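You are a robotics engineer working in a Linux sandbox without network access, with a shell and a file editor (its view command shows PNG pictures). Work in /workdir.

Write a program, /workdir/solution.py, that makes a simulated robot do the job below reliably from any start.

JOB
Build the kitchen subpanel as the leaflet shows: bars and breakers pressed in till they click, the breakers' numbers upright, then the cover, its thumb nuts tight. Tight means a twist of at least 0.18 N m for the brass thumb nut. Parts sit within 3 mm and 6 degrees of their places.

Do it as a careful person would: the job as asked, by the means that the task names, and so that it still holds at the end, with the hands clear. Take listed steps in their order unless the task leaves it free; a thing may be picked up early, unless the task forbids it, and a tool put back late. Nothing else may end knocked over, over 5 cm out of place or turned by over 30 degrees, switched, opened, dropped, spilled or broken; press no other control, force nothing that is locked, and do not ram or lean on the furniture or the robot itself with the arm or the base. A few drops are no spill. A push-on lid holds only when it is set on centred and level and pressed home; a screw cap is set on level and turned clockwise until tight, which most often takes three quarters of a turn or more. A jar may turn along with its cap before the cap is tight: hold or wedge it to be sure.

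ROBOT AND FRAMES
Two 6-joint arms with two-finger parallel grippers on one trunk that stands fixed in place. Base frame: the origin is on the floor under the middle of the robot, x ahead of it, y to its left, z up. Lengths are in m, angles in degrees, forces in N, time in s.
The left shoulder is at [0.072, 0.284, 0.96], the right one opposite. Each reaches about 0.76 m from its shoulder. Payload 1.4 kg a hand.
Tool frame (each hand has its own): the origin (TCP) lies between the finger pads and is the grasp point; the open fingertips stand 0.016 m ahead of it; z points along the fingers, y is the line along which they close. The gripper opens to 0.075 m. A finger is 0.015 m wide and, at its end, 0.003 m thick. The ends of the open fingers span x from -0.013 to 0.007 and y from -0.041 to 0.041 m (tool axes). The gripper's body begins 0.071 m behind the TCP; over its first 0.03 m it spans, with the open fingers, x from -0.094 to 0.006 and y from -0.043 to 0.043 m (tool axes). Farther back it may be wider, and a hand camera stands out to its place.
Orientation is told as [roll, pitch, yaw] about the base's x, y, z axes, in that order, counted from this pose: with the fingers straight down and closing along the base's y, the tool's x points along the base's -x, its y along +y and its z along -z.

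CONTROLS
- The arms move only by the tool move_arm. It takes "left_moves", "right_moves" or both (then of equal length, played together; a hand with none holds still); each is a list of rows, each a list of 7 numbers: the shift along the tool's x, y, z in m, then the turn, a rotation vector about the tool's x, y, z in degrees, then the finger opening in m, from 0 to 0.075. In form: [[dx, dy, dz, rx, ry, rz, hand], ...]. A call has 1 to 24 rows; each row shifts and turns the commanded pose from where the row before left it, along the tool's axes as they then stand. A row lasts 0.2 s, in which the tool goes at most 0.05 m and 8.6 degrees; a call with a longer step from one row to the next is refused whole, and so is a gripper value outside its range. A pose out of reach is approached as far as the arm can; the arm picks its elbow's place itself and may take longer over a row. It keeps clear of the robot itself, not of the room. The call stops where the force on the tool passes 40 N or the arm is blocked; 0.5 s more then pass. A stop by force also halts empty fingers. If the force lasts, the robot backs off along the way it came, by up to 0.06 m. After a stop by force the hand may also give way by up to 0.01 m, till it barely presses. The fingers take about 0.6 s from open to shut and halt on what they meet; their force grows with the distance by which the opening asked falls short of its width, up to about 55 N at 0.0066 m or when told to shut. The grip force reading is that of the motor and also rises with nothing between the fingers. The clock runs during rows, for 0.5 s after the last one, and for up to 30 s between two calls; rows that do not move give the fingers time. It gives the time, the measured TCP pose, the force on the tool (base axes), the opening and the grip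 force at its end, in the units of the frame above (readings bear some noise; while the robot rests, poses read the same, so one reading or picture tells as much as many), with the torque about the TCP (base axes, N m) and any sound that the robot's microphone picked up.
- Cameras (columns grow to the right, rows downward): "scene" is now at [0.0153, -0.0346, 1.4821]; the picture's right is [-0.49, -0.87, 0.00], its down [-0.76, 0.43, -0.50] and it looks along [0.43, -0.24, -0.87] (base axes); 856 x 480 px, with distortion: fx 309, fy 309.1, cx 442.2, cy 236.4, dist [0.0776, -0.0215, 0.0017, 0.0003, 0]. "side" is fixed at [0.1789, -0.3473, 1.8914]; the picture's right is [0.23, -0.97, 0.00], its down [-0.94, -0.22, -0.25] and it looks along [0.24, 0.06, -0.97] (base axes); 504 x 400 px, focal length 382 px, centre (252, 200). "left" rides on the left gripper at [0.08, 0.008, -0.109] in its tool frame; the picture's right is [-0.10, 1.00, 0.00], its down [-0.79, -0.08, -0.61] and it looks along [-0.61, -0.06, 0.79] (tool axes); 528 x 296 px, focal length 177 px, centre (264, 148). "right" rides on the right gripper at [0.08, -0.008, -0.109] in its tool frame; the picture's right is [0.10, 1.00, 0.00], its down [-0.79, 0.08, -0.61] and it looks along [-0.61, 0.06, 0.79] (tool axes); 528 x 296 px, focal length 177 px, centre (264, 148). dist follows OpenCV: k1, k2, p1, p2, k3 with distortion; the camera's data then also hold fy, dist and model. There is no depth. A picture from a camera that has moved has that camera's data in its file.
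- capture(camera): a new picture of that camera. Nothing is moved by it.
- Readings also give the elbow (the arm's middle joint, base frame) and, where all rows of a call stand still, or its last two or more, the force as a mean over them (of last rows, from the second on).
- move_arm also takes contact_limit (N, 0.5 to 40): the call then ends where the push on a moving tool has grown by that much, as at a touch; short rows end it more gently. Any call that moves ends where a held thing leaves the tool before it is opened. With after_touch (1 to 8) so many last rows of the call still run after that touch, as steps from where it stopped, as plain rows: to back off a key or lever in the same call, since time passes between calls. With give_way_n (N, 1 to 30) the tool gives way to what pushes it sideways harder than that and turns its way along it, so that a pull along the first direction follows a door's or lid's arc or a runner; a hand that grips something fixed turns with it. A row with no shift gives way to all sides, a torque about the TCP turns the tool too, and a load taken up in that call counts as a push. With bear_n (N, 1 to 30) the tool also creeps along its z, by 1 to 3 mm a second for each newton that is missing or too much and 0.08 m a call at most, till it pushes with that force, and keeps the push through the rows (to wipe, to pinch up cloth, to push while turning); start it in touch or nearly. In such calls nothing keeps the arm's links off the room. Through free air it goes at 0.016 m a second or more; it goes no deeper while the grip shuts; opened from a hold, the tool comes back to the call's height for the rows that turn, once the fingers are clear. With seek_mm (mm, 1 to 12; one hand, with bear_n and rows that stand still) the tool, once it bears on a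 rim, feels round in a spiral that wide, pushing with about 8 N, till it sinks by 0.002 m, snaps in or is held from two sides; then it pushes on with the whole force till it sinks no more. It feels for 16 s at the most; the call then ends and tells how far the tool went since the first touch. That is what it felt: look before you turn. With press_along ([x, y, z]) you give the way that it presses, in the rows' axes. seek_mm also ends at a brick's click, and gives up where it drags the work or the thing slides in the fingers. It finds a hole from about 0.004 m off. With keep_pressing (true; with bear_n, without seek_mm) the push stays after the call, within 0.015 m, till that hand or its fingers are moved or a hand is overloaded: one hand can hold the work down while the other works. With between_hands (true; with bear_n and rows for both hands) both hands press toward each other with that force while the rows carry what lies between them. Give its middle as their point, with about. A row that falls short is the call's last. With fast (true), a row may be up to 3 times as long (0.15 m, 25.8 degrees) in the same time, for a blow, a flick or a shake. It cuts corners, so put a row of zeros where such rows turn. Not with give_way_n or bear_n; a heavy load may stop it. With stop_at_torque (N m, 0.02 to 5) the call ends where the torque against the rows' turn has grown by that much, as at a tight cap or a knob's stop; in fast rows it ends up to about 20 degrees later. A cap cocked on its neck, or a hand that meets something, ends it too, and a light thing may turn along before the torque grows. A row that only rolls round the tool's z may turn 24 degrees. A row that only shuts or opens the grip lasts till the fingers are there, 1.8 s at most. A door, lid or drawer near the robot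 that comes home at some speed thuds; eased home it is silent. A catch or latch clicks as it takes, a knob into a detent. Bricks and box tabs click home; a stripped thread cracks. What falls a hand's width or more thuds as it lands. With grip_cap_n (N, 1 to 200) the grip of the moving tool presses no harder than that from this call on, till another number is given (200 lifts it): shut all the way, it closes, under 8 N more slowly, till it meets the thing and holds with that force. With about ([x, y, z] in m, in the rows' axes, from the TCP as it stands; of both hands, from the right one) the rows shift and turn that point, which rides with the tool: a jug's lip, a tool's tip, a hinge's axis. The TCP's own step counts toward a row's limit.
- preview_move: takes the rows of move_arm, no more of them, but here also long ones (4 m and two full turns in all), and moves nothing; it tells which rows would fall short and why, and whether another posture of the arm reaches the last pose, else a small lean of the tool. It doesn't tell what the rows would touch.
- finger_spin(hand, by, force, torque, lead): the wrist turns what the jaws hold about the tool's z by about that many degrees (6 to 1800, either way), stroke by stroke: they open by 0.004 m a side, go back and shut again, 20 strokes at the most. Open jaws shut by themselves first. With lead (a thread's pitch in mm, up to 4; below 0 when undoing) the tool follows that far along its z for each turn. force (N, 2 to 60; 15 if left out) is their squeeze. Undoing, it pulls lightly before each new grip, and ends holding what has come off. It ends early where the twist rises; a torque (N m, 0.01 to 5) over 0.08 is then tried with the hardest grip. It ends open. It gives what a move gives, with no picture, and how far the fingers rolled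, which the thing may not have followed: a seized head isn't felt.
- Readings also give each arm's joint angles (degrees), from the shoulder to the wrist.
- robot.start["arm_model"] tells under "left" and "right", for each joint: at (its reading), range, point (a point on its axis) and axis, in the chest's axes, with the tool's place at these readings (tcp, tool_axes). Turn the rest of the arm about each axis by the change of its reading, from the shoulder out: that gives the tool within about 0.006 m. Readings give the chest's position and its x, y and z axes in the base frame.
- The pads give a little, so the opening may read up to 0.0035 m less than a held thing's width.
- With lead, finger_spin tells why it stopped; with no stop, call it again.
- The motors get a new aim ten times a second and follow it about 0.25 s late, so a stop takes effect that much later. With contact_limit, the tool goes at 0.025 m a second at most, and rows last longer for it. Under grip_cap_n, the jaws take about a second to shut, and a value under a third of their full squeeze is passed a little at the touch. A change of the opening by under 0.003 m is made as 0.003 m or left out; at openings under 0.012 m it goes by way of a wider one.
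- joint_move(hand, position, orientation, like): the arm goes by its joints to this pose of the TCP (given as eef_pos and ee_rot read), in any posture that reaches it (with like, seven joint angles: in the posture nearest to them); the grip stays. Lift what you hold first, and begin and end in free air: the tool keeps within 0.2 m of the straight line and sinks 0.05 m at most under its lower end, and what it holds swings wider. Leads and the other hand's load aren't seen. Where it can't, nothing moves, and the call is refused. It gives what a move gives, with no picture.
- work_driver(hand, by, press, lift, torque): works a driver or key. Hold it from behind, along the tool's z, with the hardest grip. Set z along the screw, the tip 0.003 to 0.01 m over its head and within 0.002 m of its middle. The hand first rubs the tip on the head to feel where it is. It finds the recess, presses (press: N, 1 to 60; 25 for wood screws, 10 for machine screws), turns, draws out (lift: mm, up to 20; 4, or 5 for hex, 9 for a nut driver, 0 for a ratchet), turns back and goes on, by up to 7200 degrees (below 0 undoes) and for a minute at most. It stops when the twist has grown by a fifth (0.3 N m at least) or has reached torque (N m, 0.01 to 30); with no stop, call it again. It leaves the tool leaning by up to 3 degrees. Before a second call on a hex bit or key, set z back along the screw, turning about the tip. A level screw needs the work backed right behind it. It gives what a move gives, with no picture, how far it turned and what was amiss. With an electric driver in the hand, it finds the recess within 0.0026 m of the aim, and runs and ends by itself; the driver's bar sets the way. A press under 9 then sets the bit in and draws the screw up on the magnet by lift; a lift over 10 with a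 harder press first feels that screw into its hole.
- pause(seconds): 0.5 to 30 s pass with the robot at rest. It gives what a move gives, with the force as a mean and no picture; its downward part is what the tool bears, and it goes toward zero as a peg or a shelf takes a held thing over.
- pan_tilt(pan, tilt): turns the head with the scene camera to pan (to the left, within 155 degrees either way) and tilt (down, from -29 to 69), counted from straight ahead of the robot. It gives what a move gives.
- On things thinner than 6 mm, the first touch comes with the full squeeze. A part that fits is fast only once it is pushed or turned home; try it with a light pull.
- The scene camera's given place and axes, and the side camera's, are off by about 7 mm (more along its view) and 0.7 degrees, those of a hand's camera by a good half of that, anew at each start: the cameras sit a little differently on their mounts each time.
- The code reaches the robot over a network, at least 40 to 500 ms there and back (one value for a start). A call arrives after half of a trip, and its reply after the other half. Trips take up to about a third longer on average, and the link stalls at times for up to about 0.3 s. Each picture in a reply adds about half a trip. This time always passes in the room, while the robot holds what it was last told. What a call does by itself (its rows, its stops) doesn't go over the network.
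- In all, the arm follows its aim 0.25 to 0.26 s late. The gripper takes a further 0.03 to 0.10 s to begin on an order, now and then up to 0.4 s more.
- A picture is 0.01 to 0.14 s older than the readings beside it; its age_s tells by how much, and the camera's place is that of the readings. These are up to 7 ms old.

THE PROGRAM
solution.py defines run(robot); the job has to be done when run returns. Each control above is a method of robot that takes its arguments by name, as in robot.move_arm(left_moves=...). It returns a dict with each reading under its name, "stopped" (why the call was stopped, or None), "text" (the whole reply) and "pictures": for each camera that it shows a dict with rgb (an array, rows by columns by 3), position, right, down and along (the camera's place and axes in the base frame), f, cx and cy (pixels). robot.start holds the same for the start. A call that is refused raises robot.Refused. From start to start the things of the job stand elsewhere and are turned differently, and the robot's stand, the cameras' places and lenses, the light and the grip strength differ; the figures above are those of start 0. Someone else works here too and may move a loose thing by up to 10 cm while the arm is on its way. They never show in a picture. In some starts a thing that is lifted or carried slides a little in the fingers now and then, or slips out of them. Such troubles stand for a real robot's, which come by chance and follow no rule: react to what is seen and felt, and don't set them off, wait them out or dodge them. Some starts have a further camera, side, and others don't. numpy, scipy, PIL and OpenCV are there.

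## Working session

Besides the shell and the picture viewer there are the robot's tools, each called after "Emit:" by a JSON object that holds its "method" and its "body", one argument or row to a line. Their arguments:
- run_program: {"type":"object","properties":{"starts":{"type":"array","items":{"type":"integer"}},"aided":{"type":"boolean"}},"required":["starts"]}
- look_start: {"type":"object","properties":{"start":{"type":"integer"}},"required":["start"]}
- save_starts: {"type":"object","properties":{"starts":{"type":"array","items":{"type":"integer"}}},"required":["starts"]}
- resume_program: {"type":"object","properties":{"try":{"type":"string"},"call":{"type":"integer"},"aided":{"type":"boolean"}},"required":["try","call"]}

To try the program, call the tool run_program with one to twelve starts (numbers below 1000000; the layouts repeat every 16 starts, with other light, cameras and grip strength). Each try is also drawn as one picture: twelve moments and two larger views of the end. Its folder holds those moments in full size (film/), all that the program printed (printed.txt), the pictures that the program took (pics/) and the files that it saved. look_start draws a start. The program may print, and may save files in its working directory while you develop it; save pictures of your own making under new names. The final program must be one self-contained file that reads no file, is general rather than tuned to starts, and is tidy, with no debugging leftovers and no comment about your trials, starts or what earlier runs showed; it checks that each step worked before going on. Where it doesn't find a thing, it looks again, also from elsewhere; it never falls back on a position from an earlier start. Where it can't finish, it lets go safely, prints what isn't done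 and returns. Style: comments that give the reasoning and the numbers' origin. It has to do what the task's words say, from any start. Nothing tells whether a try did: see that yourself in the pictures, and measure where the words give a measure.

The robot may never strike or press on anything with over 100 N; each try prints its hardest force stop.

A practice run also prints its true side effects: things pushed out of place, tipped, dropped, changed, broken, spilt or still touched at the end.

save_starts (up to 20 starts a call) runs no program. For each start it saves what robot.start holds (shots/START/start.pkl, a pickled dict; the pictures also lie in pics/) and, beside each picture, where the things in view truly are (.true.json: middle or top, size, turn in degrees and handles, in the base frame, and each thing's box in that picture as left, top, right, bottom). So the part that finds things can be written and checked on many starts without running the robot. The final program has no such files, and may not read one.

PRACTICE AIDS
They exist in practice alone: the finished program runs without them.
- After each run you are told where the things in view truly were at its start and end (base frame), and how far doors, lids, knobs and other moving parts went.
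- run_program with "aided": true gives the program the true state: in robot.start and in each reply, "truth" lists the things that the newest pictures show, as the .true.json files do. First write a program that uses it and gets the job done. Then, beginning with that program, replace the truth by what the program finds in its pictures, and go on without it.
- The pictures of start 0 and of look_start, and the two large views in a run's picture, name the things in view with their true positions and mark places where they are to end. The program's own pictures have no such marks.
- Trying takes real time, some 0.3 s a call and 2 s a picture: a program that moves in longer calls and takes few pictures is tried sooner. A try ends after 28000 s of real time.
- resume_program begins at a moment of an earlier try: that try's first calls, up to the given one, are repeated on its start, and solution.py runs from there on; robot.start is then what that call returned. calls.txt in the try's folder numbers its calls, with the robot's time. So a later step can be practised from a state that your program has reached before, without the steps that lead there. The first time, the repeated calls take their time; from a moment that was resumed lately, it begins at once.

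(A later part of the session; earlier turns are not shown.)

```bash
cd /workdir; cat src/room.py src/grips.py src/parts.py src/hand.py src/cam.py src/devlog.py src/tap.py
```

```text
from arm import *

BENCH = 0.73
# What stands round the box on the bench, as keep-out volumes in the box's frame: the shelf with its leaflets and posts,
# the bottle, the tap, the cartons.
FURNISHINGS = [block("bench", (200, 450), 950, (88, 450)), block("bench", (200, 250), (-265, -220), (0, 90)),
               block("bench", (200, 250), (355, 400), (0, 90)), block("bench", (-80, -40), (-520, -480), (0, 74)),
               block("bench", (-100, 20), (-700, -580), (0, 20)), block("bench", (-70, 160), (-670, -610), (0, 175)),
               block("bench", (-170, 85), (465, 530), (0, 28))]
BENCH_FRONT = -0.245
# The robot's own platform and mast, in the base frame.
TRUNK = [block("bench", (-200, 130), 400, (0, 950)), block("bench", (-100, 50), 50, (950, 1600))]
BOX_SOLID = frame("steel", 100, 150, (0, RIM), 3) + [block("steel", 80, 135, (0, 27.5))] + [
    b for x, y in STUDS for b in (block("steel", (x - 15, x + 15), (y - 15, y + 15), (RIM - 2, RIM)), disc("tin", x, y, 3, (RIM, STUD_TIP)))]


def gripper_balls():
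    """Balls that fill the shut gripper: x, y, z, radius (tool frame), and the share of the opening by which each moves."""
    balls = []
    for z in np.array([14.6, 11, 7, 1, -7, -16, -27, -40, -53]) / 1000:
        x1, thick = (np.interp(-z, -FINGER[:, 0], FINGER[:, k]) for k in (2, 3))
        # What a finger touches things with is its convex hull, whose back edge runs straight from tip to root.
        x0, r = np.interp(-z, (-0.016, 0.052), (-0.006, -0.092)), thick / 2
        for side in (-1, 1):
            xs = np.linspace(x0 + 1.4 * r, x1 - r, int((x1 - x0 - thick) / max(0.009, 1.7 * r)) + 2)
            balls += [(x, side * r, z, r, side / 2) for x in xs]
            balls += [(x0 + 0.004, side * y, z, 0.0025, side / 2) for y in (0.0025, thick - 0.0025) if r > 0.004]
    # The body, its motor, the wrist and the camera on its stick, each with 3 mm to spare: they are placed less exactly.
    balls += [(x, y, -0.086, 0.019, 0) for x in (-0.079, -0.056, -0.032, -0.009) for y in (-0.028, 0, 0.028)]
    balls += [(x, y, z, 0.007, 0) for x in (-0.091, 0.003) for y in (-0.041, 0.041) for z in (-0.074, -0.098)]
    balls += [(-CRANK, 0, -0.125, 0.04, 0), (-CRANK, 0, -HAND, 0.043, 0), (0.08, 0, -0.112, 0.025, 0),
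              (0.048, 0, -0.12, 0.018, 0), (0.015, 0, -0.12, 0.018, 0)]
    return np.array(balls)


GRIPPER = gripper_balls()


def hand_balls(opening):
    """The gripper's balls (x, y, z, radius) at this opening, or at each of several."""
    return GRIPPER[:, :4] + np.multiply.outer(opening, GRIPPER[:, 4:] * (0, 1, 0, 0))


def hand_gap(T, opening, solids):
    """The least gap between the gripper and the solids, for each of the tool poses."""
    return clearance(apply(T, hand_balls(opening)[..., :3]), GRIPPER[:, 3], solids)


def up(T, height):
    return pose((0, 0, height)) @ T


def back(T, distance):
    return T @ pose((0, 0, -distance))


def lattice(low, high, step):
    """Points that fill a block, its faces included, at most a step apart."""
    return np.stack(np.meshgrid(*[np.linspace(a, b, int((b - a) / step) + 2) for a, b in zip(low, high)]), -1).reshape(-1, 3)


def clearance(P, radii, solids, most=0.03):
    """Per row of P (rows, balls, 3): the least gap between its balls and the solids, given as (blocks, pose)."""
    flat, r = P.reshape(-1, 3).astype(np.float32), np.tile(radii.astype(np.float32), len(P))
    gap = np.full(len(flat), most, np.float32)
    x, y, z = (np.ascontiguousarray(flat[:, k]) for k in range(3))
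    sole, wide = z - r - most, radii.max() + most
    for blocks, T in solids:
        lo, hi = np.array([b[0] for b in blocks]), np.array([b[1] for b in blocks])
        mid, half = apply(T, (lo.min(0) + hi.max(0)) / 2), np.abs(T[:3, :3]) @ (hi.max(0) - lo.min(0)) / 2
        near = np.nonzero((sole < mid[2] + half[2]) & (np.abs(y - np.float32(mid[1])) < half[1] + wide))[0]
        near = near[np.abs(x[near] - mid[0]) < half[0] + r[near] + most]
        if len(near):
            Q = apply(inv(T), flat[near]).T.astype(np.float32)
            least = gap[near] + r[near]
            for a, b in zip(lo.astype(np.float32), hi.astype(np.float32)):
                d = np.maximum(a[:, None] - Q, Q - b[:, None])
                least = np.minimum(least, np.sqrt((np.maximum(d, 0) ** 2).sum(0)) + np.minimum(d.max(0), 0))
            gap[near] = least - r[near]
    return gap.reshape(P.shape[:2]).min(1)


def link_balls(arm, joints):
    """Centres of balls of 0.04 m round the forearm and the wrist's first link."""
    frames = chain(arm.hand, joints)
    elbow, knuckle, wrist = (frames[k][..., :3, 3] + arm.bias[6:] for k in (2, 3, 4))
    return np.stack([elbow, (elbow + knuckle) / 2, (elbow + 3 * knuckle) / 4, knuckle, (knuckle + wrist) / 2], -2)


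def strain(joints, spare, care=1.0):
    """A cost for postures near a joint's end or at full stretch; infinite where the arm can't work with that much care."""
    margin = np.minimum(joints - LOW, HIGH - joints).min(-1)
    cost = np.maximum(1 - margin / rad(15), 0) ** 2 + 2 * np.maximum(1 - spare / 0.045, 0) ** 2 + 8 * np.maximum(1 - spare / 0.016, 0) ** 2
    return np.where((margin > care * rad(4)) & (spare > care * 0.005) & (np.abs(joints[..., 0]) < rad(80)), cost, np.inf)


def route(arm, goal, solids, balls):
    """Joint waypoints to the goal that keep the balls (tool frame) and the links clear, or None."""
    start, best = arm.joints(), (np.inf, None)

    def lifted(q, height):
        """The posture straight above; drawn in where that is beyond the reach, and tilted where the wrist ends."""
        T, inward = up(arm.place(q), height), -np.array([np.cos(q[0]), np.sin(q[0]), 0])
        for _ in range(3):
            T = pose(inward * max(min(0.02, height / 4) - arm.solve(T)[1], 0)) @ T
        return np.clip(arm.solve(T)[0], np.minimum(LOW + rad(4), q), np.maximum(HIGH - rad(4), q))

    def gaps(way):
        P = apply(arm.place(way), balls[:, :3])
        return P, np.minimum(clearance(P, balls[:, 3], solids), clearance(link_balls(arm, way), np.full(5, 0.04), solids))

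    lifts = (0, 0.025, 0.05, 0.08, 0.12, 0.17, 0.25)
    for a, b in sorted(((a, b) for a in lifts for b in lifts), key=sum):
        if 5 * (a + b) >= best[0]:
            break
        marks = [start] + [lifted(q, by) for q, by in ((start, a), (goal, b)) if by] + [goal]
        way = np.concatenate([np.linspace(p, q, int(np.abs(q - p).max() / 0.03) + 2) for p, q in zip(marks, marks[1:])])
        P, gap = gaps(way)
        # 25 mm of room are wanted, since the arm trails its command; the ends may be as tight as they are.
        gone = np.r_[0, np.cumsum(np.linalg.norm(np.diff(P, axis=0), axis=2).max(1))]
        short = (np.minimum(np.minimum(gap[0] + 0.2 * gone, gap[-1] + 0.2 * (gone[-1] - gone)), 0.025) - gap).max()
        if gap.min() > min(gap[0], gap[-1], 0.008) - 0.001 and 5 * (a + b) + 200 * short < best[0]:
            best = 5 * (a + b) + 200 * short, marks[1:]
    return best[1]
from room import *

# The place on a pad that grips: the middle of its last 10 mm.
PAD = np.array([-0.001, 0, 0.011])
FINGERS = GRIPPER[(GRIPPER[:, 4] != 0) & (GRIPPER[:, 2] > 0)]


def grips(axis, width, bites, risk=0.0, fitting=False, step=10):
    """Grasps that close along one of a part's axes with the pads at the bites (mm), from all round that axis.

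    Each is (tool pose in the part's frame, width, risk, whether the part may be fitted with it).
    For fitting, a bite's height is that of the fingers' lowest point, since that is what must clear the neighbours."""
    y, first = np.eye(3)[axis], -np.eye(3)[0 if axis == 2 else 2]
    turns = [np.c_[np.cross(s * y, z), s * y, z] for z in rot(axis, rad(np.arange(0, 360, step))) @ first for s in (1, -1)]
    tools = [pose(np.array(bite) / 1000 - R @ PAD, R) for bite in bites for R in turns]
    if fitting:
        tools = [up(T, -(((FINGERS[:, :3] - PAD) @ T[2, :3]) - FINGERS[:, 3]).min()) for T in tools if T[2, 2] < -0.45]
    return [(T, width / 1000, risk, fitting) for T in tools]


class Kind:
    """A kind of part: its shape, the ways it rests on the bench, and the ways to hold it."""

    def __init__(self, blocks, rests, grasps, alike=1, step=0.002):
        self.shape = shape = Shape(blocks, step)
        self.blocks = [b for b in blocks if b[1][2] - b[0][2] > 0.001]
        self.middle, self.size = (shape.low + shape.high) / 2, shape.high - shape.low
        self.rests = np.array([pose((0, 0, np.abs(R[2]) @ self.size / 2) - R @ self.middle, R) for R, _ in rests])
        self.fees = np.array([fee for _, fee in rests])
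        self.turns = pose((0, 0, 0), rot(2, np.arange(alike) * 2 * np.pi / alike))
        tools, widths, risks, final = (np.array(v) for v in zip(*grasps))
        # With the jaws 2.5 mm off the part's faces, all else of the part has to be 2 mm from the gripper.
        keep = hand_gap(tools, widths + 0.005, [(self.blocks, np.eye(4))]) > 0.002
        clear = np.array([self.above_bench(T, tools, widths) for T in self.rests])
        keep &= clear.any(0)
        self.tools, self.widths, self.risks, self.final, self.clear = tools[keep], widths[keep], risks[keep], final[keep], clear[:, keep]
        volumes = np.prod(shape.hi - shape.lo, 1)
        self.centre = volumes @ (shape.lo + shape.hi) / 2 / volumes.sum()

    def rest(self, T):
        """The number of the way to rest that a pose (or each of several) comes nearest to."""
        return (T[..., 2, :3] @ self.rests[:, 2, :3].T).argmax(-1)

    def footprint(self, rest):
        """Points, in the part's frame, that cover what it stands over when it rests so, 8 mm above the bench."""
        P = apply(self.rests[rest], np.concatenate([lattice(lo, hi, 0.018) for lo, hi, *_ in self.blocks]))
        return apply(inv(self.rests[rest]), np.unique((P * (1, 1, 0) + (0, 0, 0.008)).round(3), axis=0))

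    @staticmethod
    def above_bench(T, tools, widths):
        """Which grasps of a part resting at T point downward and keep the gripper off the bench."""
        tools = T @ tools
        return ((apply(tools, hand_balls(widths)[..., :3])[..., 2] - GRIPPER[:, 3]).min(1) > 0.0015) & (tools[:, 2, 2] < -0.2)


# Ways to rest, each with the planner's fee for putting a part down so (infinite: it is only found so).
UPRIGHT = [(np.eye(3), 0.0)]
ON_SIDE = [(rot(0, rad(a)), 0.0) for a in (90, -90)]


def breaker(paint, poles):
    width, sides = poles * PITCH - 0.8, (0,) if poles == 1 else (-13, 0, 13)
    # Fitted by the number's half of the nose, shallow enough that the neighbours stop the fingers only 10 mm short.
    grasps = grips(1, width, [(7, 0, 51)], 0, True) + grips(1, width, [(x, 0, 32) for x in (-25, 25)], 0.2, step=15)
    grasps += grips(0, 40, [(0, y, 54.5) for y in sides], 0.1)
    grasps += grips(2, 44.3, [(x, y, 22.15) for x in (-31, 31) for y in sides], 0.2)
    return Kind(breaker_blocks(paint, poles), UPRIGHT + ON_SIDE + [(rot(1, rad(a)), 0.2) for a in (90, -90)], grasps)


def bar(paint, half):
    grasps = [g for y in (0, 0.45, -0.45) + (0.8, -0.8) * (half > 36) for g in grips(0, 14, [(0, y * half, 12)], abs(y), True)]
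    grasps += grips(0, 14, [(0, s * half / 2, 11.5) for s in (-1, 1)], 0.1)
    grasps += grips(2, 23, [(x, s * 0.6 * half, 11.5) for x in (-2.5, 2.5) for s in (-1, 0, 1)], 0.1)
    if half < 36:
        grasps += grips(1, 2 * half, [(x, 0, 14) for x in (-2.5, 2.5)], 0.8)
    rests = UPRIGHT + [(rot(1, rad(a)), 0.0) for a in (90, -90)] + [(rot(0, rad(a)), 0.5) for a in (90, -90)]
    return Kind(bar_blocks(paint, half), rests, grasps, 2)


KINDS = {"ground bar": bar("brass", 50), "neutral bar": bar("tin", 35), "green breaker": breaker("green", 2),
         **{paint + " breaker": breaker(paint, 1) for paint in ("red", "blue", "white")},
         "cover": Kind(cover_blocks(), UPRIGHT, grips(0, 11, [(x, 0, 5) for x in (-40, 40)], 0, True, 5), step=0.004),
         "thumb nut": Kind(nut_blocks(), UPRIGHT, grips(1, 26, [(0, 0, 3.5)], 0, True, 5), 24, 0.0015)}
from hand import *

# The box, measured in close pictures (mm). Its frame: middle of its foot, x away from the robot, y to the left.
PITCH, TRAY_FLOOR, POCKET_FLOOR, RIM, STUD_TIP = 25.4, 14, 24, 62, 78
STUDS = [(x, y) for x in (82, -82) for y in (132, -132)]
POCKETS = [(68, 0, 50), (-68, 58, 35), (-68, -58, 35)]  # middle, and half the length of its bar


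def box_blocks():
    blocks = frame("steel", 100, 150, (0, RIM), 3)
    blocks += [block("floor", 97, 147, (0, 3)), block("black", 43, 131.6, (3, TRAY_FLOOR))]
    blocks += frame("black", 43, 131.6, (TRAY_FLOOR, 17.5), 4.4) + frame("black", 43, 131.6, (17.5, 20.3), 0.6)
    for x, y in STUDS:
        sx, sy = np.sign(x), np.sign(y)
        blocks += [block("steel", (67 * sx, 97 * sx), (117 * sy, 147 * sy), (RIM - 2, RIM)), disc("tin", x, y, 2.8, (RIM, STUD_TIP))]
    for x, y, half in POCKETS:
        xs, ys = (x - 10.8, x + 10.8), (y - half - 4, y + half + 4)
        blocks += [block("black", xs, ys, (3, POCKET_FLOOR))]
        blocks += frame("black", xs, ys, (POCKET_FLOOR, 24.6), 3.3) + frame("black", xs, ys, (24.6, 27.5), 0.6)
    blocks += [block("copper", (3.8, 24.2), 125.4, (TRAY_FLOOR, TRAY_FLOOR + 0.3))]
    return blocks + [block("copper", 22.5, (y - 0.8, y + 0.8), (TRAY_FLOOR, 26.7)) for y in (np.arange(10) - 4.5) * PITCH]


BOX = Shape(box_blocks(), 0.004)


def breaker_blocks(paint, poles):
    """A breaker in its own frame: middle of its foot, x from the toggle towards the number."""
    half, toggle = poles * PITCH / 2 - 0.4, 5.3 + (poles - 1) * PITCH / 2
    return [block("body", 38, half, (0, 44.3)), block(paint, 20, half, (44.3, 60.3)),
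            block("black", (-12.8, -5.6), toggle, (60.3, 68.3))] + [
        disc("brass", -29, (k - (poles - 1) / 2) * PITCH, 3.5, (44.3, 44.8)) for k in range(poles)]


def bar_blocks(paint, half):
    return [block("black", 7, half, (0, 7)), block(paint, 7, half, (7, 23))]


def cover_blocks():
    blocks = [block("steel", (22.3 * s, 100 * s), 150, (0, 2)) for s in (-1, 1)]
    blocks += [block("steel", 22.3, (128.7 * s, 150 * s), (0, 2)) for s in (-1, 1)]
    blocks += [block("body", (34.5 * s, 45.5 * s), 24.5, (2, 19.5)) for s in (-1, 1)]
    blocks += [block("yellow", (58, 88), 55, (2, 2.1)), block("white", (-88, -58), 55, (2, 2.1))]
    return blocks + [disc("bench", x, y, 3.8, (2, 2.1)) for x, y in STUDS]


def nut_blocks():
    return [disc("nut", 0, 0, 8, (0, 3.6)), disc("nut", 0, 0, 13, (3.6, 15)), disc("hole", 0, 0, 3.3, (15, 15.1))]
from edges import *

# A finger from tip to root: z, its x span and its thickness (tool axes, m), measured in pictures of the gripper.
FINGER = np.array([(16, -6, 5.5, 2.6), (5, -15.5, 6, 4.4), (-10, -29, 6, 7.8), (-25, -42, 6, 12.8), (-45, -62, 6, 22),
                   (-58, -80, 6, 29), (-72, -94, 6, 29)]) / 1000
# A finger's outline as its own camera sees it: up the inner edge, over the tip, down the outer edge (x, y from the pad, z).
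OUTLINE = np.array([(-42.2, 1.8, -25), (-28.7, 0.8, -10), (-15.4, 0, 5), (-5.8, 0, 15), (4.4, 0.2, 16), (5.5, 2.5, 15.5),
                    (5.6, 4.3, 6), (4.6, 7.3, -8), (5.8, 12.6, -25)]) / 1000


def mount(hand):
    """The hand camera's nominal pose in the tool frame."""
    s = 1 if hand == "right" else -1
    u, _, v = np.linalg.svd([[0.0975 * s, -0.787, -0.6093], [0.9952, 0.077 * s, 0.0597 * s], [0, -0.612, 0.7908]])
    return pose((0.08, -0.008 * s, -0.109), u @ v)


def hide_gripper(cam, to_tool, width):
    """Marks the pixels that the gripper covers in its own camera's picture."""
    mask, back = np.zeros((cam.h, cam.w), np.uint8), inv(to_tool)
    solids = [[(x, y, z) for x in (-0.094, 0.006) for y in (-0.045, 0.045) for z in (-0.068, -0.1)],
              [(x, y, z) for x in (-0.094, 0.006) for y in (-width / 2 - 0.029, 0.047 - width / 2) for z in (-0.058, -0.072)]]
    for side in (-1, 1):
        rings = [[(x, side * (width / 2 + y), z) for x in (x0, x1) for y in (0, thick)] for z, x0, x1, thick in FINGER]
        solids += [a + b for a, b in zip(rings, rings[1:])]
    for corners in solids:
        cv2.fillConvexPoly(mask, cv2.convexHull(cam.pixels(apply(back, corners)).round().astype(np.int32)), 1)
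    mask[235:] = 1
    cam.hidden = cv2.dilate(mask, np.ones((5, 5), np.uint8)).astype(np.float32)


def true_mount(hand, cams, width):
    """The camera's true pose in the tool frame. The fingers are what stays put and dark over its pictures."""
    grey = np.sort([cam.rgb.mean(2, dtype=np.float32) for cam in cams], 0)[len(cams) // 2:].mean(0)
    along = np.array([np.linspace(a, b, 11) for a, b in zip(OUTLINE, OUTLINE[1:])]) + (0, width / 2, 0)
    P, ahead = along[:, 1::2].reshape(-1, 3), along[:, 2::2].reshape(-1, 3)
    P, tangent = np.r_[P, P * (1, -1, 1)], np.r_[ahead - P, (P - ahead) * (1, -1, 1)] * 0.01
    nominal, x, spread = mount(hand), np.zeros(6), np.array([0.004] * 3 + [0.003] * 3)

    def pixels(points, x):
        return cams[0].pixels(apply(inv(nominal @ twist(x)), points))

    normal = (pixels(P + tangent, x) - pixels(P, x))[:, ::-1] * (1, -1)
    normal /= np.linalg.norm(normal, axis=1, keepdims=True)
    # First the best of all shifts up to 13 mm, on a blurred picture; then least squares on the sharp one.
    shifts = np.stack(np.meshgrid(*[np.arange(-9, 10) * 0.0015] * 3), -1).reshape(-1, 1, 3)
    uv, soft = cams[0].pixels(apply(inv(nominal), P) - shifts), cv2.GaussianBlur(np.log(grey + 20), (0, 0), 1.2)
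    x[:3] = shifts[np.tanh(3 * (sample(soft, uv + 1.5 * normal) - sample(soft, uv - 1.5 * normal))).sum(1).argmax(), 0]
    for reach in (3, 2, 2, 2):
        uv, s = pixels(P, x), np.arange(-reach, reach + 0.1, 0.25)
        at = uv[:, None] + s[:, None] * normal[:, None]
        rise = sample(grey, at + 0.7 * normal[:, None]) - sample(grey, at - 0.7 * normal[:, None])
        top = np.maximum(rise - 0.5 * rise.max(1, keepdims=True), 0)
        miss = (top * s).sum(1) / (top.sum(1) + 1e-9)
        w = np.clip(rise.max(1) / 20, 0, 1) ** 2 / (0.5 ** 2 + miss ** 2)
        J = np.array([((pixels(P, x + 1e-5 * e) - uv) * normal).sum(1) / 1e-5 for e in np.eye(6)]).T
        x += np.linalg.solve(J.T @ (J * w[:, None]) + np.diag(spread ** -2), J.T @ (w * miss) - x / spread ** 2)
    return nominal @ twist(x)
from kin import *


class Camera:
    """A new picture from the named camera, with its lens and its pose T (camera to base)."""

    def __init__(self, robot, name):
        picture = robot.capture(camera=name)["pictures"][name]
        self.name, self.rgb = name, picture["rgb"]
        u, _, v = np.linalg.svd(np.c_[picture["right"], picture["down"], picture["along"]])
        self.T = pose(picture["position"], u @ v)
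        self.f = np.array([picture["f"], picture.get("fy", picture["f"])], float)
        self.c = np.array([picture["cx"], picture["cy"]], float) - 0.5
        self.dist = np.array(picture.get("dist", np.zeros(5)), float)
        self.h, self.w = self.rgb.shape[:2]
        self.image = self.rgb.astype(np.float32)
        self.hidden, self.bench = np.zeros((self.h, self.w), np.float32), None

    def pixels(self, Q):
        """Pixels of points given in the camera's own frame."""
        z = np.maximum(Q[..., 2], 1e-3)
        x, y = Q[..., 0] / z, Q[..., 1] / z
        if self.dist.any():
            k1, k2, p1, p2, k3 = self.dist.tolist()
            r2 = np.minimum(x * x + y * y, 3.5)
            g = 1 + r2 * (k1 + r2 * (k2 + r2 * k3))
            x, y = x * g + 2 * p1 * x * y + p2 * (r2 + 2 * x * x), y * g + 2 * p2 * x * y + p1 * (r2 + 2 * y * y)
        return np.stack([x * float(self.f[0]) + float(self.c[0]), y * float(self.f[1]) + float(self.c[1])], -1)

    def project(self, P):
        return self.pixels(apply(inv(self.T), P))

    def rays(self, uv):
        """Directions in the base frame through pixels."""
        uv = np.asarray(uv, float)
        xy = (uv - self.c) / self.f
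        if self.dist.any():
            xy = cv2.undistortPoints(xy.reshape(-1, 1, 2), np.eye(3), self.dist).reshape(uv.shape)
        return np.concatenate([xy, np.ones(uv.shape[:-1] + (1,))], -1) @ self.T[:3, :3].T

    def on_plane(self, uv, z):
        d = self.rays(uv)
        return self.T[:3, 3] + d * ((z - self.T[2, 3]) / np.minimum(d[..., 2], -1e-3))[..., None]
"""Development only: notes and marked-up pictures."""
from colours import *
import os
class D: robot=None;n=0;f=None
def six(T): return np.r_[T[:3,3]*1e3,np.degrees(logm(T[:3,:3]))]
def fmt(v,n=1): return '['+' '.join('%.*f'%(n,x) for x in np.ravel(v))+']'
def mmd(v): return fmt(np.asarray(v)*[1e3,1e3,1e3,57.3,57.3,57.3])
def note(*a,loud=False):
    s='%d t%.0f '%(D.robot.n,D.robot.last['t']) if D.robot else ''
    s+=' '.join(map(str,a))
    if D.robot is None or loud: print(s,flush=True)
    if D.robot:
        D.f=D.f or open('notes.txt','w');D.f.write(s+'\n');D.f.flush()
def truly(C,thing,T):
    """truth minus belief (mm), box-relative, for the nearest true thing of that kind in the last picture"""
    tr=getattr(D.robot,'truth',None) if D.robot else None
    if not tr: return ''
    bx=TRUEBOX(C);m=apply(bx@inv(C.box)@T,thing.kind.middle)
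    c=[np.array(t['centre'])-m for t in tr if thing.name.split()[0] in t['name'] and 'centre' in t]
    return 'T'+fmt(min(c,key=np.linalg.norm)*1e3) if c else ''
def TRUEBOX(C): return pose((.55,0,.73)) if np.linalg.norm(C.box[:2,3]-(.55,0))<.017 else C.box
def show(cell,cam,poses=(),thing=None,arm=None):
    if D.robot is None: return
    shapes=[(BOX,cell.box)]+[(t.shape,t.T) for t in cell.things if t.T is not None and t is not thing]+[(thing.shape,T) for T in poses]
    e=Edges(cam,shapes,range(len(shapes)),BENCH)
    im=cv2.resize(cam.rgb[:240,:,::-1] if cam.name!='scene' else cam.rgb[...,::-1],None,fx=2,fy=2,interpolation=cv2.INTER_CUBIC);im=(255*(im/255.)**.7).astype('uint8')
    for u,w in zip(e.uv,e.which): cv2.circle(im,tuple(((u+.5)*16-4).round().astype(int)),5,(255,0,255) if w>=len(shapes)-len(poses) else (0,255,0),-1,cv2.LINE_AA,3)
    cv2.putText(im,str(D.robot.n),(5,im.shape[0]-8),0,.7,(0,255,255),2)
    os.makedirs('m',exist_ok=True);cv2.imwrite('m/%d.jpg'%D.robot.n,im)
def save(C,name):
    import pickle
    r=C.robot;C.robot=None
    for a in C.arms: a.robot=None
    os.makedirs('c',exist_ok=True);pickle.dump(C,open('c/%d.cell'%r.n,'wb'));note('saved',name)
    C.robot=r
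    for a in C.arms: a.robot=r
def restore(robot,run,n):
    import pickle
    C=pickle.load(open('/workdir/runs/%s/c/%d.cell'%(run,n),'rb'));C.robot=robot;robot.n=n
    for a in C.arms: a.robot=robot;a.wound=np.zeros(6)
    for t in C.things: t.__dict__.setdefault('mishaps',0.)
    return C
def restof(k,T): return 'USSEEX'[int(np.argmax(k.rests[:,2,:3]@T[2,:3]))]
def desc(t,steps):
    k=t.kind;o=restof(k,t.T)+fmt(t.middle[:2]*1e3,0)
    for a,g,A,B in steps:
        lean=lambda T:np.degrees(np.arccos(-(T@k.tools[g])[2,2]))
        o+='-%s%s%.0f/%.0f-%s'%(a.hand[0],'xyz'[np.abs(k.tools[g][:3,1]).argmax()],lean(A),lean(B),restof(k,B))
    return o
"""Development only: records calls and pictures."""
import pickle,zlib,time
import numpy as np
class Tap:
    def __init__(s,r):
        s.r=r;s.start=r.start;s.Refused=r.Refused;s.last=r.start;s.f=open('log.pk','wb');s.tag='';s.truth=None;s.n=0;s.t0=time.time();s.slim={k:v for k,v in r.start.items() if k not in('pictures','truth')}
    def note(s,**kw):
        pickle.dump(dict(kw,n=s.n),s.f);s.f.flush()
    def __getattr__(s,name):
        def call(**kw):
            r=getattr(s.r,name)(**kw);s.n+=1
            if name=='capture':
                s.truth=r.get('truth')
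                s.note(call=name,cam=kw['camera'],tag=s.tag,pic=r['pictures'][kw['camera']],truth=r.get('truth'),last=s.slim)
            else:
                s.slim={k:v for k,v in r.items() if k not in('pictures','truth')};s.last=r
                s.note(call=name,tag=s.tag,kw=kw,r=s.slim)
            return r
        return call
```

```bash
cd /workdir; cat src/kin.py src/shapes.py src/edges.py
```

```text
import functools

import numpy as np
import cv2
import scipy.linalg
from scipy.spatial.transform import Rotation

rad = np.radians


def rot(axis, angle):
    """Rotation matrix (or a stack of them) about axis 0, 1 or 2."""
    angle = np.asarray(angle, float)
    R = np.zeros(angle.shape + (3, 3))
    i, j = (axis + 1) % 3, (axis + 2) % 3
    R[..., axis, axis] = 1
    R[..., i, i] = R[..., j, j] = np.cos(angle)
    R[..., j, i] = np.sin(angle)
    R[..., i, j] = -np.sin(angle)
    return R


def pose(p=(0, 0, 0), R=None):
    p = np.asarray(p, float)
    R = np.eye(3) if R is None else np.asarray(R, float)
    T = np.zeros(np.broadcast_shapes(p.shape[:-1], R.shape[:-2]) + (4, 4))
    T[..., :3, :3], T[..., :3, 3], T[..., 3, 3] = R, p, 1
    return T


def inv(T):
    Rt = np.swapaxes(T[..., :3, :3], -1, -2)
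    return pose(-(Rt @ T[..., :3, 3:])[..., 0], Rt)


def apply(T, P):
    return np.asarray(P) @ np.swapaxes(T[..., :3, :3], -1, -2) + (T[:3, 3] if T.ndim == 2 else T[..., None, :3, 3])


def expm(v):
    return cv2.Rodrigues(np.asarray(v, float))[0]


def logm(R):
    return Rotation.from_matrix(R).as_rotvec()


def twist(v):
    return pose(v[:3], expm(v[3:6]))


DOWN = np.diag([-1.0, 1.0, -1.0])
BASE = {"left": np.array([0.06, 0.3, 0.96]), "right": np.array([0.06, -0.3, 0.96])}
SHOULDER, UPPER, FORE, WRIST, HAND, CRANK = 0.02, 0.264, (0.245, 0.06), 0.074, 0.1663, 0.044
AXES = (2, 1, 1, 1, 0, 2)
LOW = rad([-148, -88, -88, -178, -88, -118])
HIGH = rad([148, 118, 85, -2, 88, 118])


def chain(hand, a):
    """Frames of the six joints and of the tool."""
    a = np.asarray(a, float)
    T, out = np.eye(4), []
    for k, p in enumerate([BASE[hand], (SHOULDER, 0, 0), (0, 0, UPPER), (FORE[0], 0, FORE[1]), (0, 0, -WRIST), (0, 0, 0)]):
        T = T @ pose(p, rot(AXES[k], a[..., k]))
        out.append(T)
    return out + [T @ pose((-CRANK, 0, -HAND), DOWN)]


def forward(hand, a):
    return chain(hand, a)[-1]


def jacobian(hand, a, point=(0, 0, 0)):
    """The shift of a point (tool frame) and the turn, in the base's axes, per radian of each joint."""
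    frames = chain(hand, a)
    tip = (frames[-1][..., :3, :3] @ np.asarray(point, float)[..., None])[..., 0] + frames[-1][..., :3, 3]
    return np.stack([np.concatenate([np.cross(F[..., :3, k], tip - F[..., :3, 3]), F[..., :3, k]], -1) for F, k in zip(frames, AXES)], -1)


def offset(A, B, point=(0, 0, 0)):
    """The shift of a point and the turn, in the base's axes, from pose A to pose B."""
    return np.r_[apply(B, point) - apply(A, point), logm(B[:3, :3] @ A[:3, :3].T)]


def inverse(hand, T):
    """Joint angles for tool poses, and the reach left over in m (below 0: out of reach)."""
    R = T[..., :3, :3] @ DOWN
    W = T[..., :3, 3] + R @ np.array([CRANK, 0, HAND]) - BASE[hand]
    a1 = np.arctan2(W[..., 1], W[..., 0])
    M = rot(2, -a1) @ R
    a5 = -np.arcsin(np.clip(M[..., 1, 2], -1, 1))
    phi = np.arctan2(M[..., 0, 2], M[..., 2, 2])
    a6 = np.arctan2(M[..., 1, 0], M[..., 1, 1])
    r = np.hypot(W[..., 0], W[..., 1]) - SHOULDER + WRIST * np.sin(phi)
    z = W[..., 2] + WRIST * np.cos(phi)
    fore, d = np.hypot(*FORE), np.hypot(r, z)
    bend = np.arccos(np.clip((d * d - UPPER ** 2 - fore ** 2) / (2 * UPPER * fore), -1, 1))
    a2 = np.arctan2(r, z) - np.arctan2(fore * np.sin(bend), UPPER + fore * np.cos(bend))
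    a3 = bend - np.arctan2(*FORE)
    return np.stack([a1, a2, a3, phi - a2 - a3, a5, a6], -1), UPPER + fore - d


def tool_pose(reply, hand):
    R = Rotation.from_euler("xyz", reply[hand + "_ee_rot"], degrees=True).as_matrix() @ DOWN
    return pose(reply[hand + "_eef_pos"], R)


def reading(reply, hand):
    """The joint angles in a reply. Angles come rounded to 0.1 degree and the place to 0.1 mm, so all are weighed together."""
    q, s = reply[hand + "_joint angles"], 1 if hand == "right" else -1
    q = rad([s * q[0], q[1], q[3] - 90, q[4] - 90, -s * (q[5] - 90), -s * q[6]])
    weights = np.repeat([rad(0.1) / 0.0001, 1], 3)
    J = jacobian(hand, q) * weights[:, None]
    return q + np.linalg.solve(J.T @ J + np.eye(6), J.T @ (offset(forward(hand, q), tool_pose(reply, hand)) * weights))
from cam import *

# Each paint's colour (RGB) on a top face and on a side face: medians over many pictures, scaled to one bench colour.
PAINT = dict(bench=((128, 107, 84), (70, 58, 45)), steel=((161, 159, 159), (82, 80, 79)), floor=((91, 90, 90), (45, 45, 45)),
             black=((82, 78, 77), (32, 29, 28)), body=((90, 86, 84), (38, 34, 30)), hole=((50, 45, 38), (25, 22, 20)),
             red=((192, 82, 76), (84, 30, 24)), blue=((88, 120, 176), (36, 46, 68)), green=((104, 154, 106), (38, 59, 35)),
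             white=((220, 213, 207), (99, 92, 84)), tin=((198, 194, 192), (105, 96, 87)), brass=((190, 151, 74), (74, 51, 21)),
             copper=((193, 115, 72), (58, 24, 11)), yellow=((227, 183, 58), (100, 80, 25)), nut=((190, 151, 74), (74, 51, 21)))
PAINTS = list(PAINT)
COLOURS = np.array(list(PAINT.values()), float)


def lit(paint, up):
    """The colour of a paint on faces whose normals point upward by so much."""
    return COLOURS[paint, 1] + (COLOURS[paint, 0] - COLOURS[paint, 1]) * np.maximum(up, 0)[:, None]


def block(paint, x, y, z, axis=-1):
    """A box by its spans in mm (one number: that far either way); with axis, the cylinder inside it."""
    spans = np.array([(-s, s) if np.isscalar(s) else sorted(s) for s in (x, y, z)]) / 1000
    return spans[:, 0], spans[:, 1], PAINTS.index(paint), axis


def disc(paint, x, y, r, z):
    return block(paint, (x - r, x + r), (y - r, y + r), z, 2)


def frame(paint, x, y, z, width):
    """Four blocks that make a rim with these outer spans."""
    (x0, x1), (y0, y1) = [(-s, s) if np.isscalar(s) else sorted(s) for s in (x, y)]
    return [block(paint, (x0, x0 + width), (y0, y1), z), block(paint, (x1 - width, x1), (y0, y1), z),
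            block(paint, (x0 + width, x1 - width), (y0, y0 + width), z),
            block(paint, (x0 + width, x1 - width), (y1 - width, y1), z)]


class Shape:
    """A rigid thing made of blocks, with points along the edges that a camera can see."""

    def __init__(self, blocks, step=0.003):
        self.lo, self.hi, self.paint, self.axis = (np.array(v) for v in zip(*blocks))
        self.low, self.high = self.lo.min(0), self.hi.max(0)
        points, tangents, across, owner = [], [], [], []
        for n, (lo, hi, _, axis) in enumerate(blocks):
            for k in range(3) if axis < 0 else [axis]:
                i, j = (k + 1) % 3, (k + 2) % 3
                I, J, K = np.eye(3)[[i, j, k]]
                if axis < 0:
                    count = int((hi[k] - lo[k]) / step + 0.25)
                    rows = [(a * I + b * J + (lo[k] + (hi[k] - lo[k]) * (m + 0.5) / count) * K, K, I)
                            for m in range(count) for a in (lo[i], hi[i]) for b in (lo[j], hi[j])]
                else:
                    r, mid = (hi[i] - lo[i]) / 2, (lo + hi) / 2 * (1 - K)
                    turns = np.linspace(0, 2 * np.pi, max(8, int(2 * np.pi * r / step)), endpoint=False)
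                    rows = [(mid + r * (np.cos(a) * I + np.sin(a) * J) + h * K, np.cos(a) * J - np.sin(a) * I, K)
                            for a in turns for h in ([lo[k], hi[k]] if hi[k] - lo[k] > 0.0012 else [hi[k]])]
                for p, t, u in rows:
                    points.append(p), tangents.append(t), across.append(u), owner.append(n)
        P, D, U = np.array(points), np.array(tangents), np.array(across)
        # An edge is real where the four quadrants around it are neither all filled nor one flat face of one paint.
        V = np.cross(D, U)
        q = np.array([self.paint_at(P + 4e-5 * (a * U + b * V)) for a, b in ((1, 1), (1, -1), (-1, -1), (-1, 1))])
        flat = ((q[0] == q[1]) & (q[2] == q[3])) | ((q[0] == q[3]) & (q[1] == q[2]))
        keep = ~flat & (q < 0).any(0)
        keep &= np.isin(np.arange(len(P)), np.unique(np.c_[P * 2000, np.abs(D) * 9].round(), axis=0, return_index=True)[1])
        self.points, self.tangents, self.owner = P[keep], D[keep], np.array(owner)[keep]

    def paint_at(self, P):
        out = np.full(len(P), -1)
        for lo, hi, paint, axis in zip(self.lo, self.hi, self.paint, self.axis):
            u = np.abs(2 * P - lo - hi) / (hi - lo)
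            inside = (u < 1).all(1)
            if axis >= 0:
                inside &= (u * u).sum(1) - u[:, axis] ** 2 < 1
            out[inside] = paint
        return out

    def edges(self, eye):
        """Edge points with their directions, and the outlines of upright cylinders as seen from eye."""
        P, D, owner = [self.points], [self.tangents], [self.owner]
        for n in np.nonzero((self.axis == 2) & (self.hi[:, 2] - self.lo[:, 2] > 0.004))[0]:
            lo, hi = self.lo[n], self.hi[n]
            mid, r = (lo + hi) / 2, (hi[0] - lo[0]) / 2
            d = eye[:2] - mid[:2]
            half = np.arccos(min(1.0, r / np.linalg.norm(d)))
            for a in np.arctan2(d[1], d[0]) + np.array([-half, half]):
                z = np.arange(lo[2] + 0.002, hi[2] - 0.001, 0.002)
                P.append(np.c_[np.tile(mid[:2] + r * np.array([np.cos(a), np.sin(a)]), (len(z), 1)), z])
                D.append(np.tile([0.0, 0, 1], (len(z), 1))), owner.append(np.full(len(z), n))
        return np.concatenate(P), np.concatenate(D), np.concatenate(owner)

    def cast(self, origin, rays):
        """Per ray: the distance to the first block, its paint and the normal there."""
        dist, paint, normal = np.full(len(rays), np.inf), np.full(len(rays), -1), np.zeros(rays.shape)
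        w = 1 / np.where(np.abs(rays) < 1e-9, 1e-9, rays)
        a, b = (self.low - origin) * w, (self.high - origin) * w
        near = np.nonzero(np.maximum(np.minimum(a, b).max(1), 0) < np.maximum(a, b).min(1))[0]
        if not len(near):
            return dist, paint, normal
        d, w = rays[near], w[near]
        a, b = (self.lo - origin)[:, None] * w, (self.hi - origin)[:, None] * w
        enter, leave = np.minimum(a, b), np.maximum(a, b)
        for n in np.nonzero(self.axis >= 0)[0]:
            ij = [k for k in range(3) if k != self.axis[n]]
            o, r = (origin - (self.lo[n] + self.hi[n]) / 2)[ij], (self.hi[n] - self.lo[n])[ij[0]] / 2
            A, B = (d[:, ij] ** 2).sum(1) + 1e-12, d[:, ij] @ o
            root = B * B - A * (o @ o - r * r)
            s = np.where(root > 0, np.sqrt(np.abs(root)), -1.0)
            enter[n][:, ij], leave[n][:, ij] = ((-B - s) / A)[:, None], ((-B + s) / A)[:, None]
        t = np.maximum(np.maximum(enter[..., 0], enter[..., 1]), enter[..., 2])
        t[(t > np.minimum(np.minimum(leave[..., 0], leave[..., 1]), leave[..., 2])) | (t < 0)] = np.inf
        first, rows = t.argmin(0), np.arange(len(near))
        face = enter[first, rows].argmax(1)
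        dist[near], paint[near] = t[first, rows], self.paint[first]
        normal[near, face] = -np.sign(d[rows, face])
        return dist, paint, normal


def cast(origin, rays, things, bench):
    """Casts rays into (shape, pose) pairs on the bench: distance, paint, upward part of the normal, index of the thing."""
    dist = np.where(rays[:, 2] < 0, (bench - 0.002 - origin[2]) / np.minimum(rays[:, 2], -1e-9), 9.0)
    paint, up, which = np.zeros(len(rays), int), np.ones(len(rays)), np.full(len(rays), -1)
    for k, (shape, T) in enumerate(things):
        t, p, n = shape.cast((origin - T[:3, 3]) @ T[:3, :3], rays @ T[:3, :3])
        hit = t < dist
        dist[hit], paint[hit], up[hit], which[hit] = t[hit], p[hit], n[hit] @ T[2, :3], k
    return dist, paint, up, which
from shapes import *


def sample(image, uv):
    """Bilinear samples of an image at pixel positions."""
    flat = np.asarray(uv, np.float32).reshape(-1, 2)
    padded = np.zeros(((len(flat) // 1024 + 1) * 1024, 2), np.float32)
    padded[:len(flat)] = flat
    out = cv2.remap(image, padded.reshape(-1, 1024, 2), None, cv2.INTER_LINEAR, borderMode=cv2.BORDER_REPLICATE)
    return out.reshape(len(padded), -1)[:len(flat)].reshape(uv.shape[:-1] + image.shape[2:])


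class Edges:
    """The visible edge points of some of the things in a picture, and how they move with the poses."""

    def __init__(self, cam, things, tracked, bench):
        eye, found = cam.T[:3, 3], []
        for k in tracked:
            shape, T = things[k]
            P, D, owner = shape.edges(apply(inv(T), eye))
            found.append((P, apply(T, P), D @ T[:3, :3].T, np.full(len(P), k), owner))
        P, X, D, which, owner = (np.concatenate(v) for v in zip(*found))
        Q = apply(inv(cam.T), X)
        uv = cam.pixels(Q)
        t = cam.project(X + 0.001 * D) - uv
        length = np.linalg.norm(t, axis=1) + 1e-9
        ok = (Q[:, 2] > 0.03) & (uv > 3).all(1) & (uv < (cam.w - 4, cam.h - 4)).all(1)
        ok &= length > 0.3 * 0.001 * cam.f[0] / np.maximum(Q[:, 2], 0.03)
        ok[ok] = sample(cam.hidden, uv[ok]) == 0
        rays = X[ok] - eye
        reach = np.linalg.norm(rays, axis=1)
        ok[ok] = cast(eye, rays / reach[:, None], things, bench)[0] > reach - 0.0008
        self.cam, self.things = cam, things
        self.P, self.Q, self.uv, self.which, self.owner = P[ok], Q[ok], uv[ok], which[ok], owner[ok]
        self.tangent = t[ok] / length[ok, None]
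        self.normal = self.tangent[:, ::-1] * (-1, 1)
        self.count = len(self.uv)
        if self.count:
            sides, paints = [], []
            for s in (-0.6, 0.6):
                _, paint, up, _ = cast(eye, cam.rays(self.uv + s * self.normal), things, bench)
                sides.append(lit(paint, up)), paints.append(paint)
            self.paints, self.sides = np.array(paints).T, np.stack(sides, 1)
            # Light changes a face's brightness by a third or so, its hue hardly: trust the hue part of a contrast more.
            contrast = sides[1] - sides[0]
            grey = contrast.mean(1, keepdims=True)
            doubt = 0.3 * np.hypot(sides[0].mean(1), sides[1].mean(1))[:, None]
            trust = grey ** 2 / (grey ** 2 + doubt ** 2)
            expected = 2.5 * (contrast - grey) + grey * trust
            size = np.linalg.norm(expected, axis=1, keepdims=True) + 1e-6
            self.expected, self.sure = expected / size, (size ** 2 / (size ** 2 + 15 ** 2))[:, 0]
            self.sure[(self.paints == PAINTS.index("nut")).any(1)] = 0

    def slopes(self, moved):
        """Pixels across each edge per twist: six columns for the camera, then six for each moved thing."""
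        g = np.stack([((self.cam.pixels(self.Q + 1e-5 * e) - self.uv) * self.normal).sum(1) / 1e-5 for e in np.eye(3)], 1)
        columns = [-g, -np.cross(self.Q, g)]
        for k in moved:
            h = g @ (self.cam.T[:3, :3].T @ self.things[k][1][:3, :3]) * (self.which == k)[:, None]
            columns += [h, np.cross(self.P, h)]
        return np.concatenate(columns, 1)

    def responses(self, reach):
        """How much the picture looks like each edge at half-pixel steps across it."""
        s = np.arange(-2 * reach - 2, 2 * reach + 3) / 2
        at = self.uv[:, None] + s[:, None] * self.normal[:, None]
        lines = [sample(self.cam.image, at + k * self.tangent[:, None]) for k in (-1.2, 0, 1.2)]
        profile = sum(lines) / 3
        g = (profile[:, 3:-1] - profile[:, 1:-3]) * 0.6 + (profile[:, 4:] - profile[:, :-4]) * 0.2
        lengthwise = np.linalg.norm((lines[2] - lines[0])[:, 2:-2], axis=2) / 2.4
        g = 2 * g - g.mean(2, keepdims=True)
        size = np.linalg.norm(g, axis=2)
        signed = np.maximum((g * self.expected[:, None]).sum(2), 0)
        strength = self.sure[:, None] * signed + (1 - self.sure[:, None]) * 0.7 * size
        strength *= size ** 2 / (size ** 2 + 3 * lengthwise ** 2 + 1)
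        outside = (at < 0).any(2) | (at > (self.cam.w - 1, self.cam.h - 1)).any(2) | (sample(self.cam.hidden, at) > 0)
        strength[outside[:, 2:-2]] = 0
        return strength

    def peaks(self, reach):
        """Per edge: the offset (pixels) of the best nearby response, and a weight from 0 to 1 for its clearness."""
        r = self.responses(reach + 1)
        mid = r[:, 1:-1]
        s = (np.arange(mid.shape[1]) - (mid.shape[1] - 1) / 2) / 2
        score = np.where((mid >= r[:, :-2]) & (mid > r[:, 2:]), mid / (mid + 12) * np.exp(-0.5 * (s / (0.6 * reach)) ** 2), 0)
        k, rows = score.argmax(1), np.arange(self.count)
        a, b, c = r[rows, k], r[rows, k + 1], r[rows, k + 2]
        offset = s[k] + 0.25 * (a - c) / np.minimum(a - 2 * b + c, -1e-6)
        good = score[rows, k] > 0
        return np.where(good, offset, 0), good * b * b / (b * b + 8 ** 2)


def search(table, slopes, mean, root, rng):
    """The twist mean + root @ z, z standard normal, that puts the edges on the best responses."""
    table = table / (table + 10)
    peak = np.maximum(table - cv2.blur(table, (13, 1)), 0)
    gain = 1 / np.sqrt(len(table)) * 6
    A, b, rows = (2 * slopes @ root).T.astype(np.float32), 2 * slopes @ mean + (table.shape[1] - 1) / 2, np.arange(len(table))
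    pixels = np.sqrt((A ** 2).mean(1)) / 2 + 1e-6
    # Directions that move the edges alike are mixed, so that the steps stay even in the picture.
    spread, axes = np.linalg.eigh(A @ A.T / 4 / len(table))
    z = np.r_[np.zeros((1, len(pixels))), rng.normal(size=(3000, len(pixels)))]
    for blur in (3.0, 2.2, 1.6, 1.2, 0.8, 0.6, 0.4):
        smooth = np.pad(cv2.GaussianBlur(peak, (0, 1), blur * 1.5) * (1 + blur), ((0, 0), (1, 1)))
        cells = np.clip(z.astype(np.float32) @ A + (b + 1.5).astype(np.float32), 0, smooth.shape[1] - 1).astype(np.int32)
        score = gain * smooth.ravel()[cells + rows * smooth.shape[1]].sum(1) - 0.5 * (z * z).sum(1)
        best = z[np.argsort(-score)[:60]]
        steps = rng.normal(size=(1200, len(pixels))) * np.minimum(0.4 * blur / np.sqrt(np.abs(spread) + 1e-9), 0.3) @ axes.T
        z = np.r_[best, np.tile(best, (20, 1)) + steps]
    return mean + root @ best[0]


class Fit:
    """Moves the camera and the moved things (indices) till the tracked things' edges lie on the picture's.

    root: the prior's spread; the twists of camera and things are root @ z with z standard normal."""

    def __init__(self, cam, things, tracked, moved, root, bench, wide=True):
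        rng = np.random.default_rng(0)
        start, self.things = (cam.T, list(things)), list(things)
        self.x, self.count, self.share = np.zeros(len(root)), 0, np.zeros(len(things))
        self.spread = root @ root.T
        for stage, reach in enumerate(([None, None] if wide else [3]) + [2, 2, 1.5]):
            e = Edges(cam, self.things, tracked, bench)
            if e.count < 8:
                break
            J = e.slopes(moved)
            if reach is None:
                some = rng.permutation(e.count)[:500]
                width = int(np.clip(3 * np.percentile(np.linalg.norm(J @ root, axis=1), 80), 3, 30))
                if stage == 1 and np.abs(J @ self.x).max() < 4:
                    continue
                self.x = self.x + search(e.responses(width)[some].astype(np.float32), J[some], -self.x, root, rng)
            else:
                offset, clear = e.peaks(reach)
                A, b, x = J @ root, offset + J @ self.x, self.x
                for scale in (0.5 * reach, 0.35 * reach, 0.3 * reach):
                    miss = b - J @ x
                    w = clear / (1 + (miss / scale) ** 2) ** 2
                    # Neighbouring points share their errors: count each as good to one pixel only.
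                    H = A.T @ (A * w[:, None]) + np.eye(A.shape[1])
                    x = root @ np.linalg.solve(H, A.T @ (w * b))
                self.x, self.spread, self.count, self.edges = x, root @ np.linalg.solve(H, root.T), e.count, e
                self.miss, self.weight = b - J @ x, w
                hit = clear * (np.abs(self.miss) < 1)
                self.share = np.bincount(e.which, hit, len(things)) / np.maximum(np.bincount(e.which, minlength=len(things)), 1)
            cam.T = start[0] @ twist(self.x[:6])
            for n, k in enumerate(moved):
                self.things[k] = (things[k][0], things[k][1] @ twist(self.x[6 * n + 6:6 * n + 12]))
```

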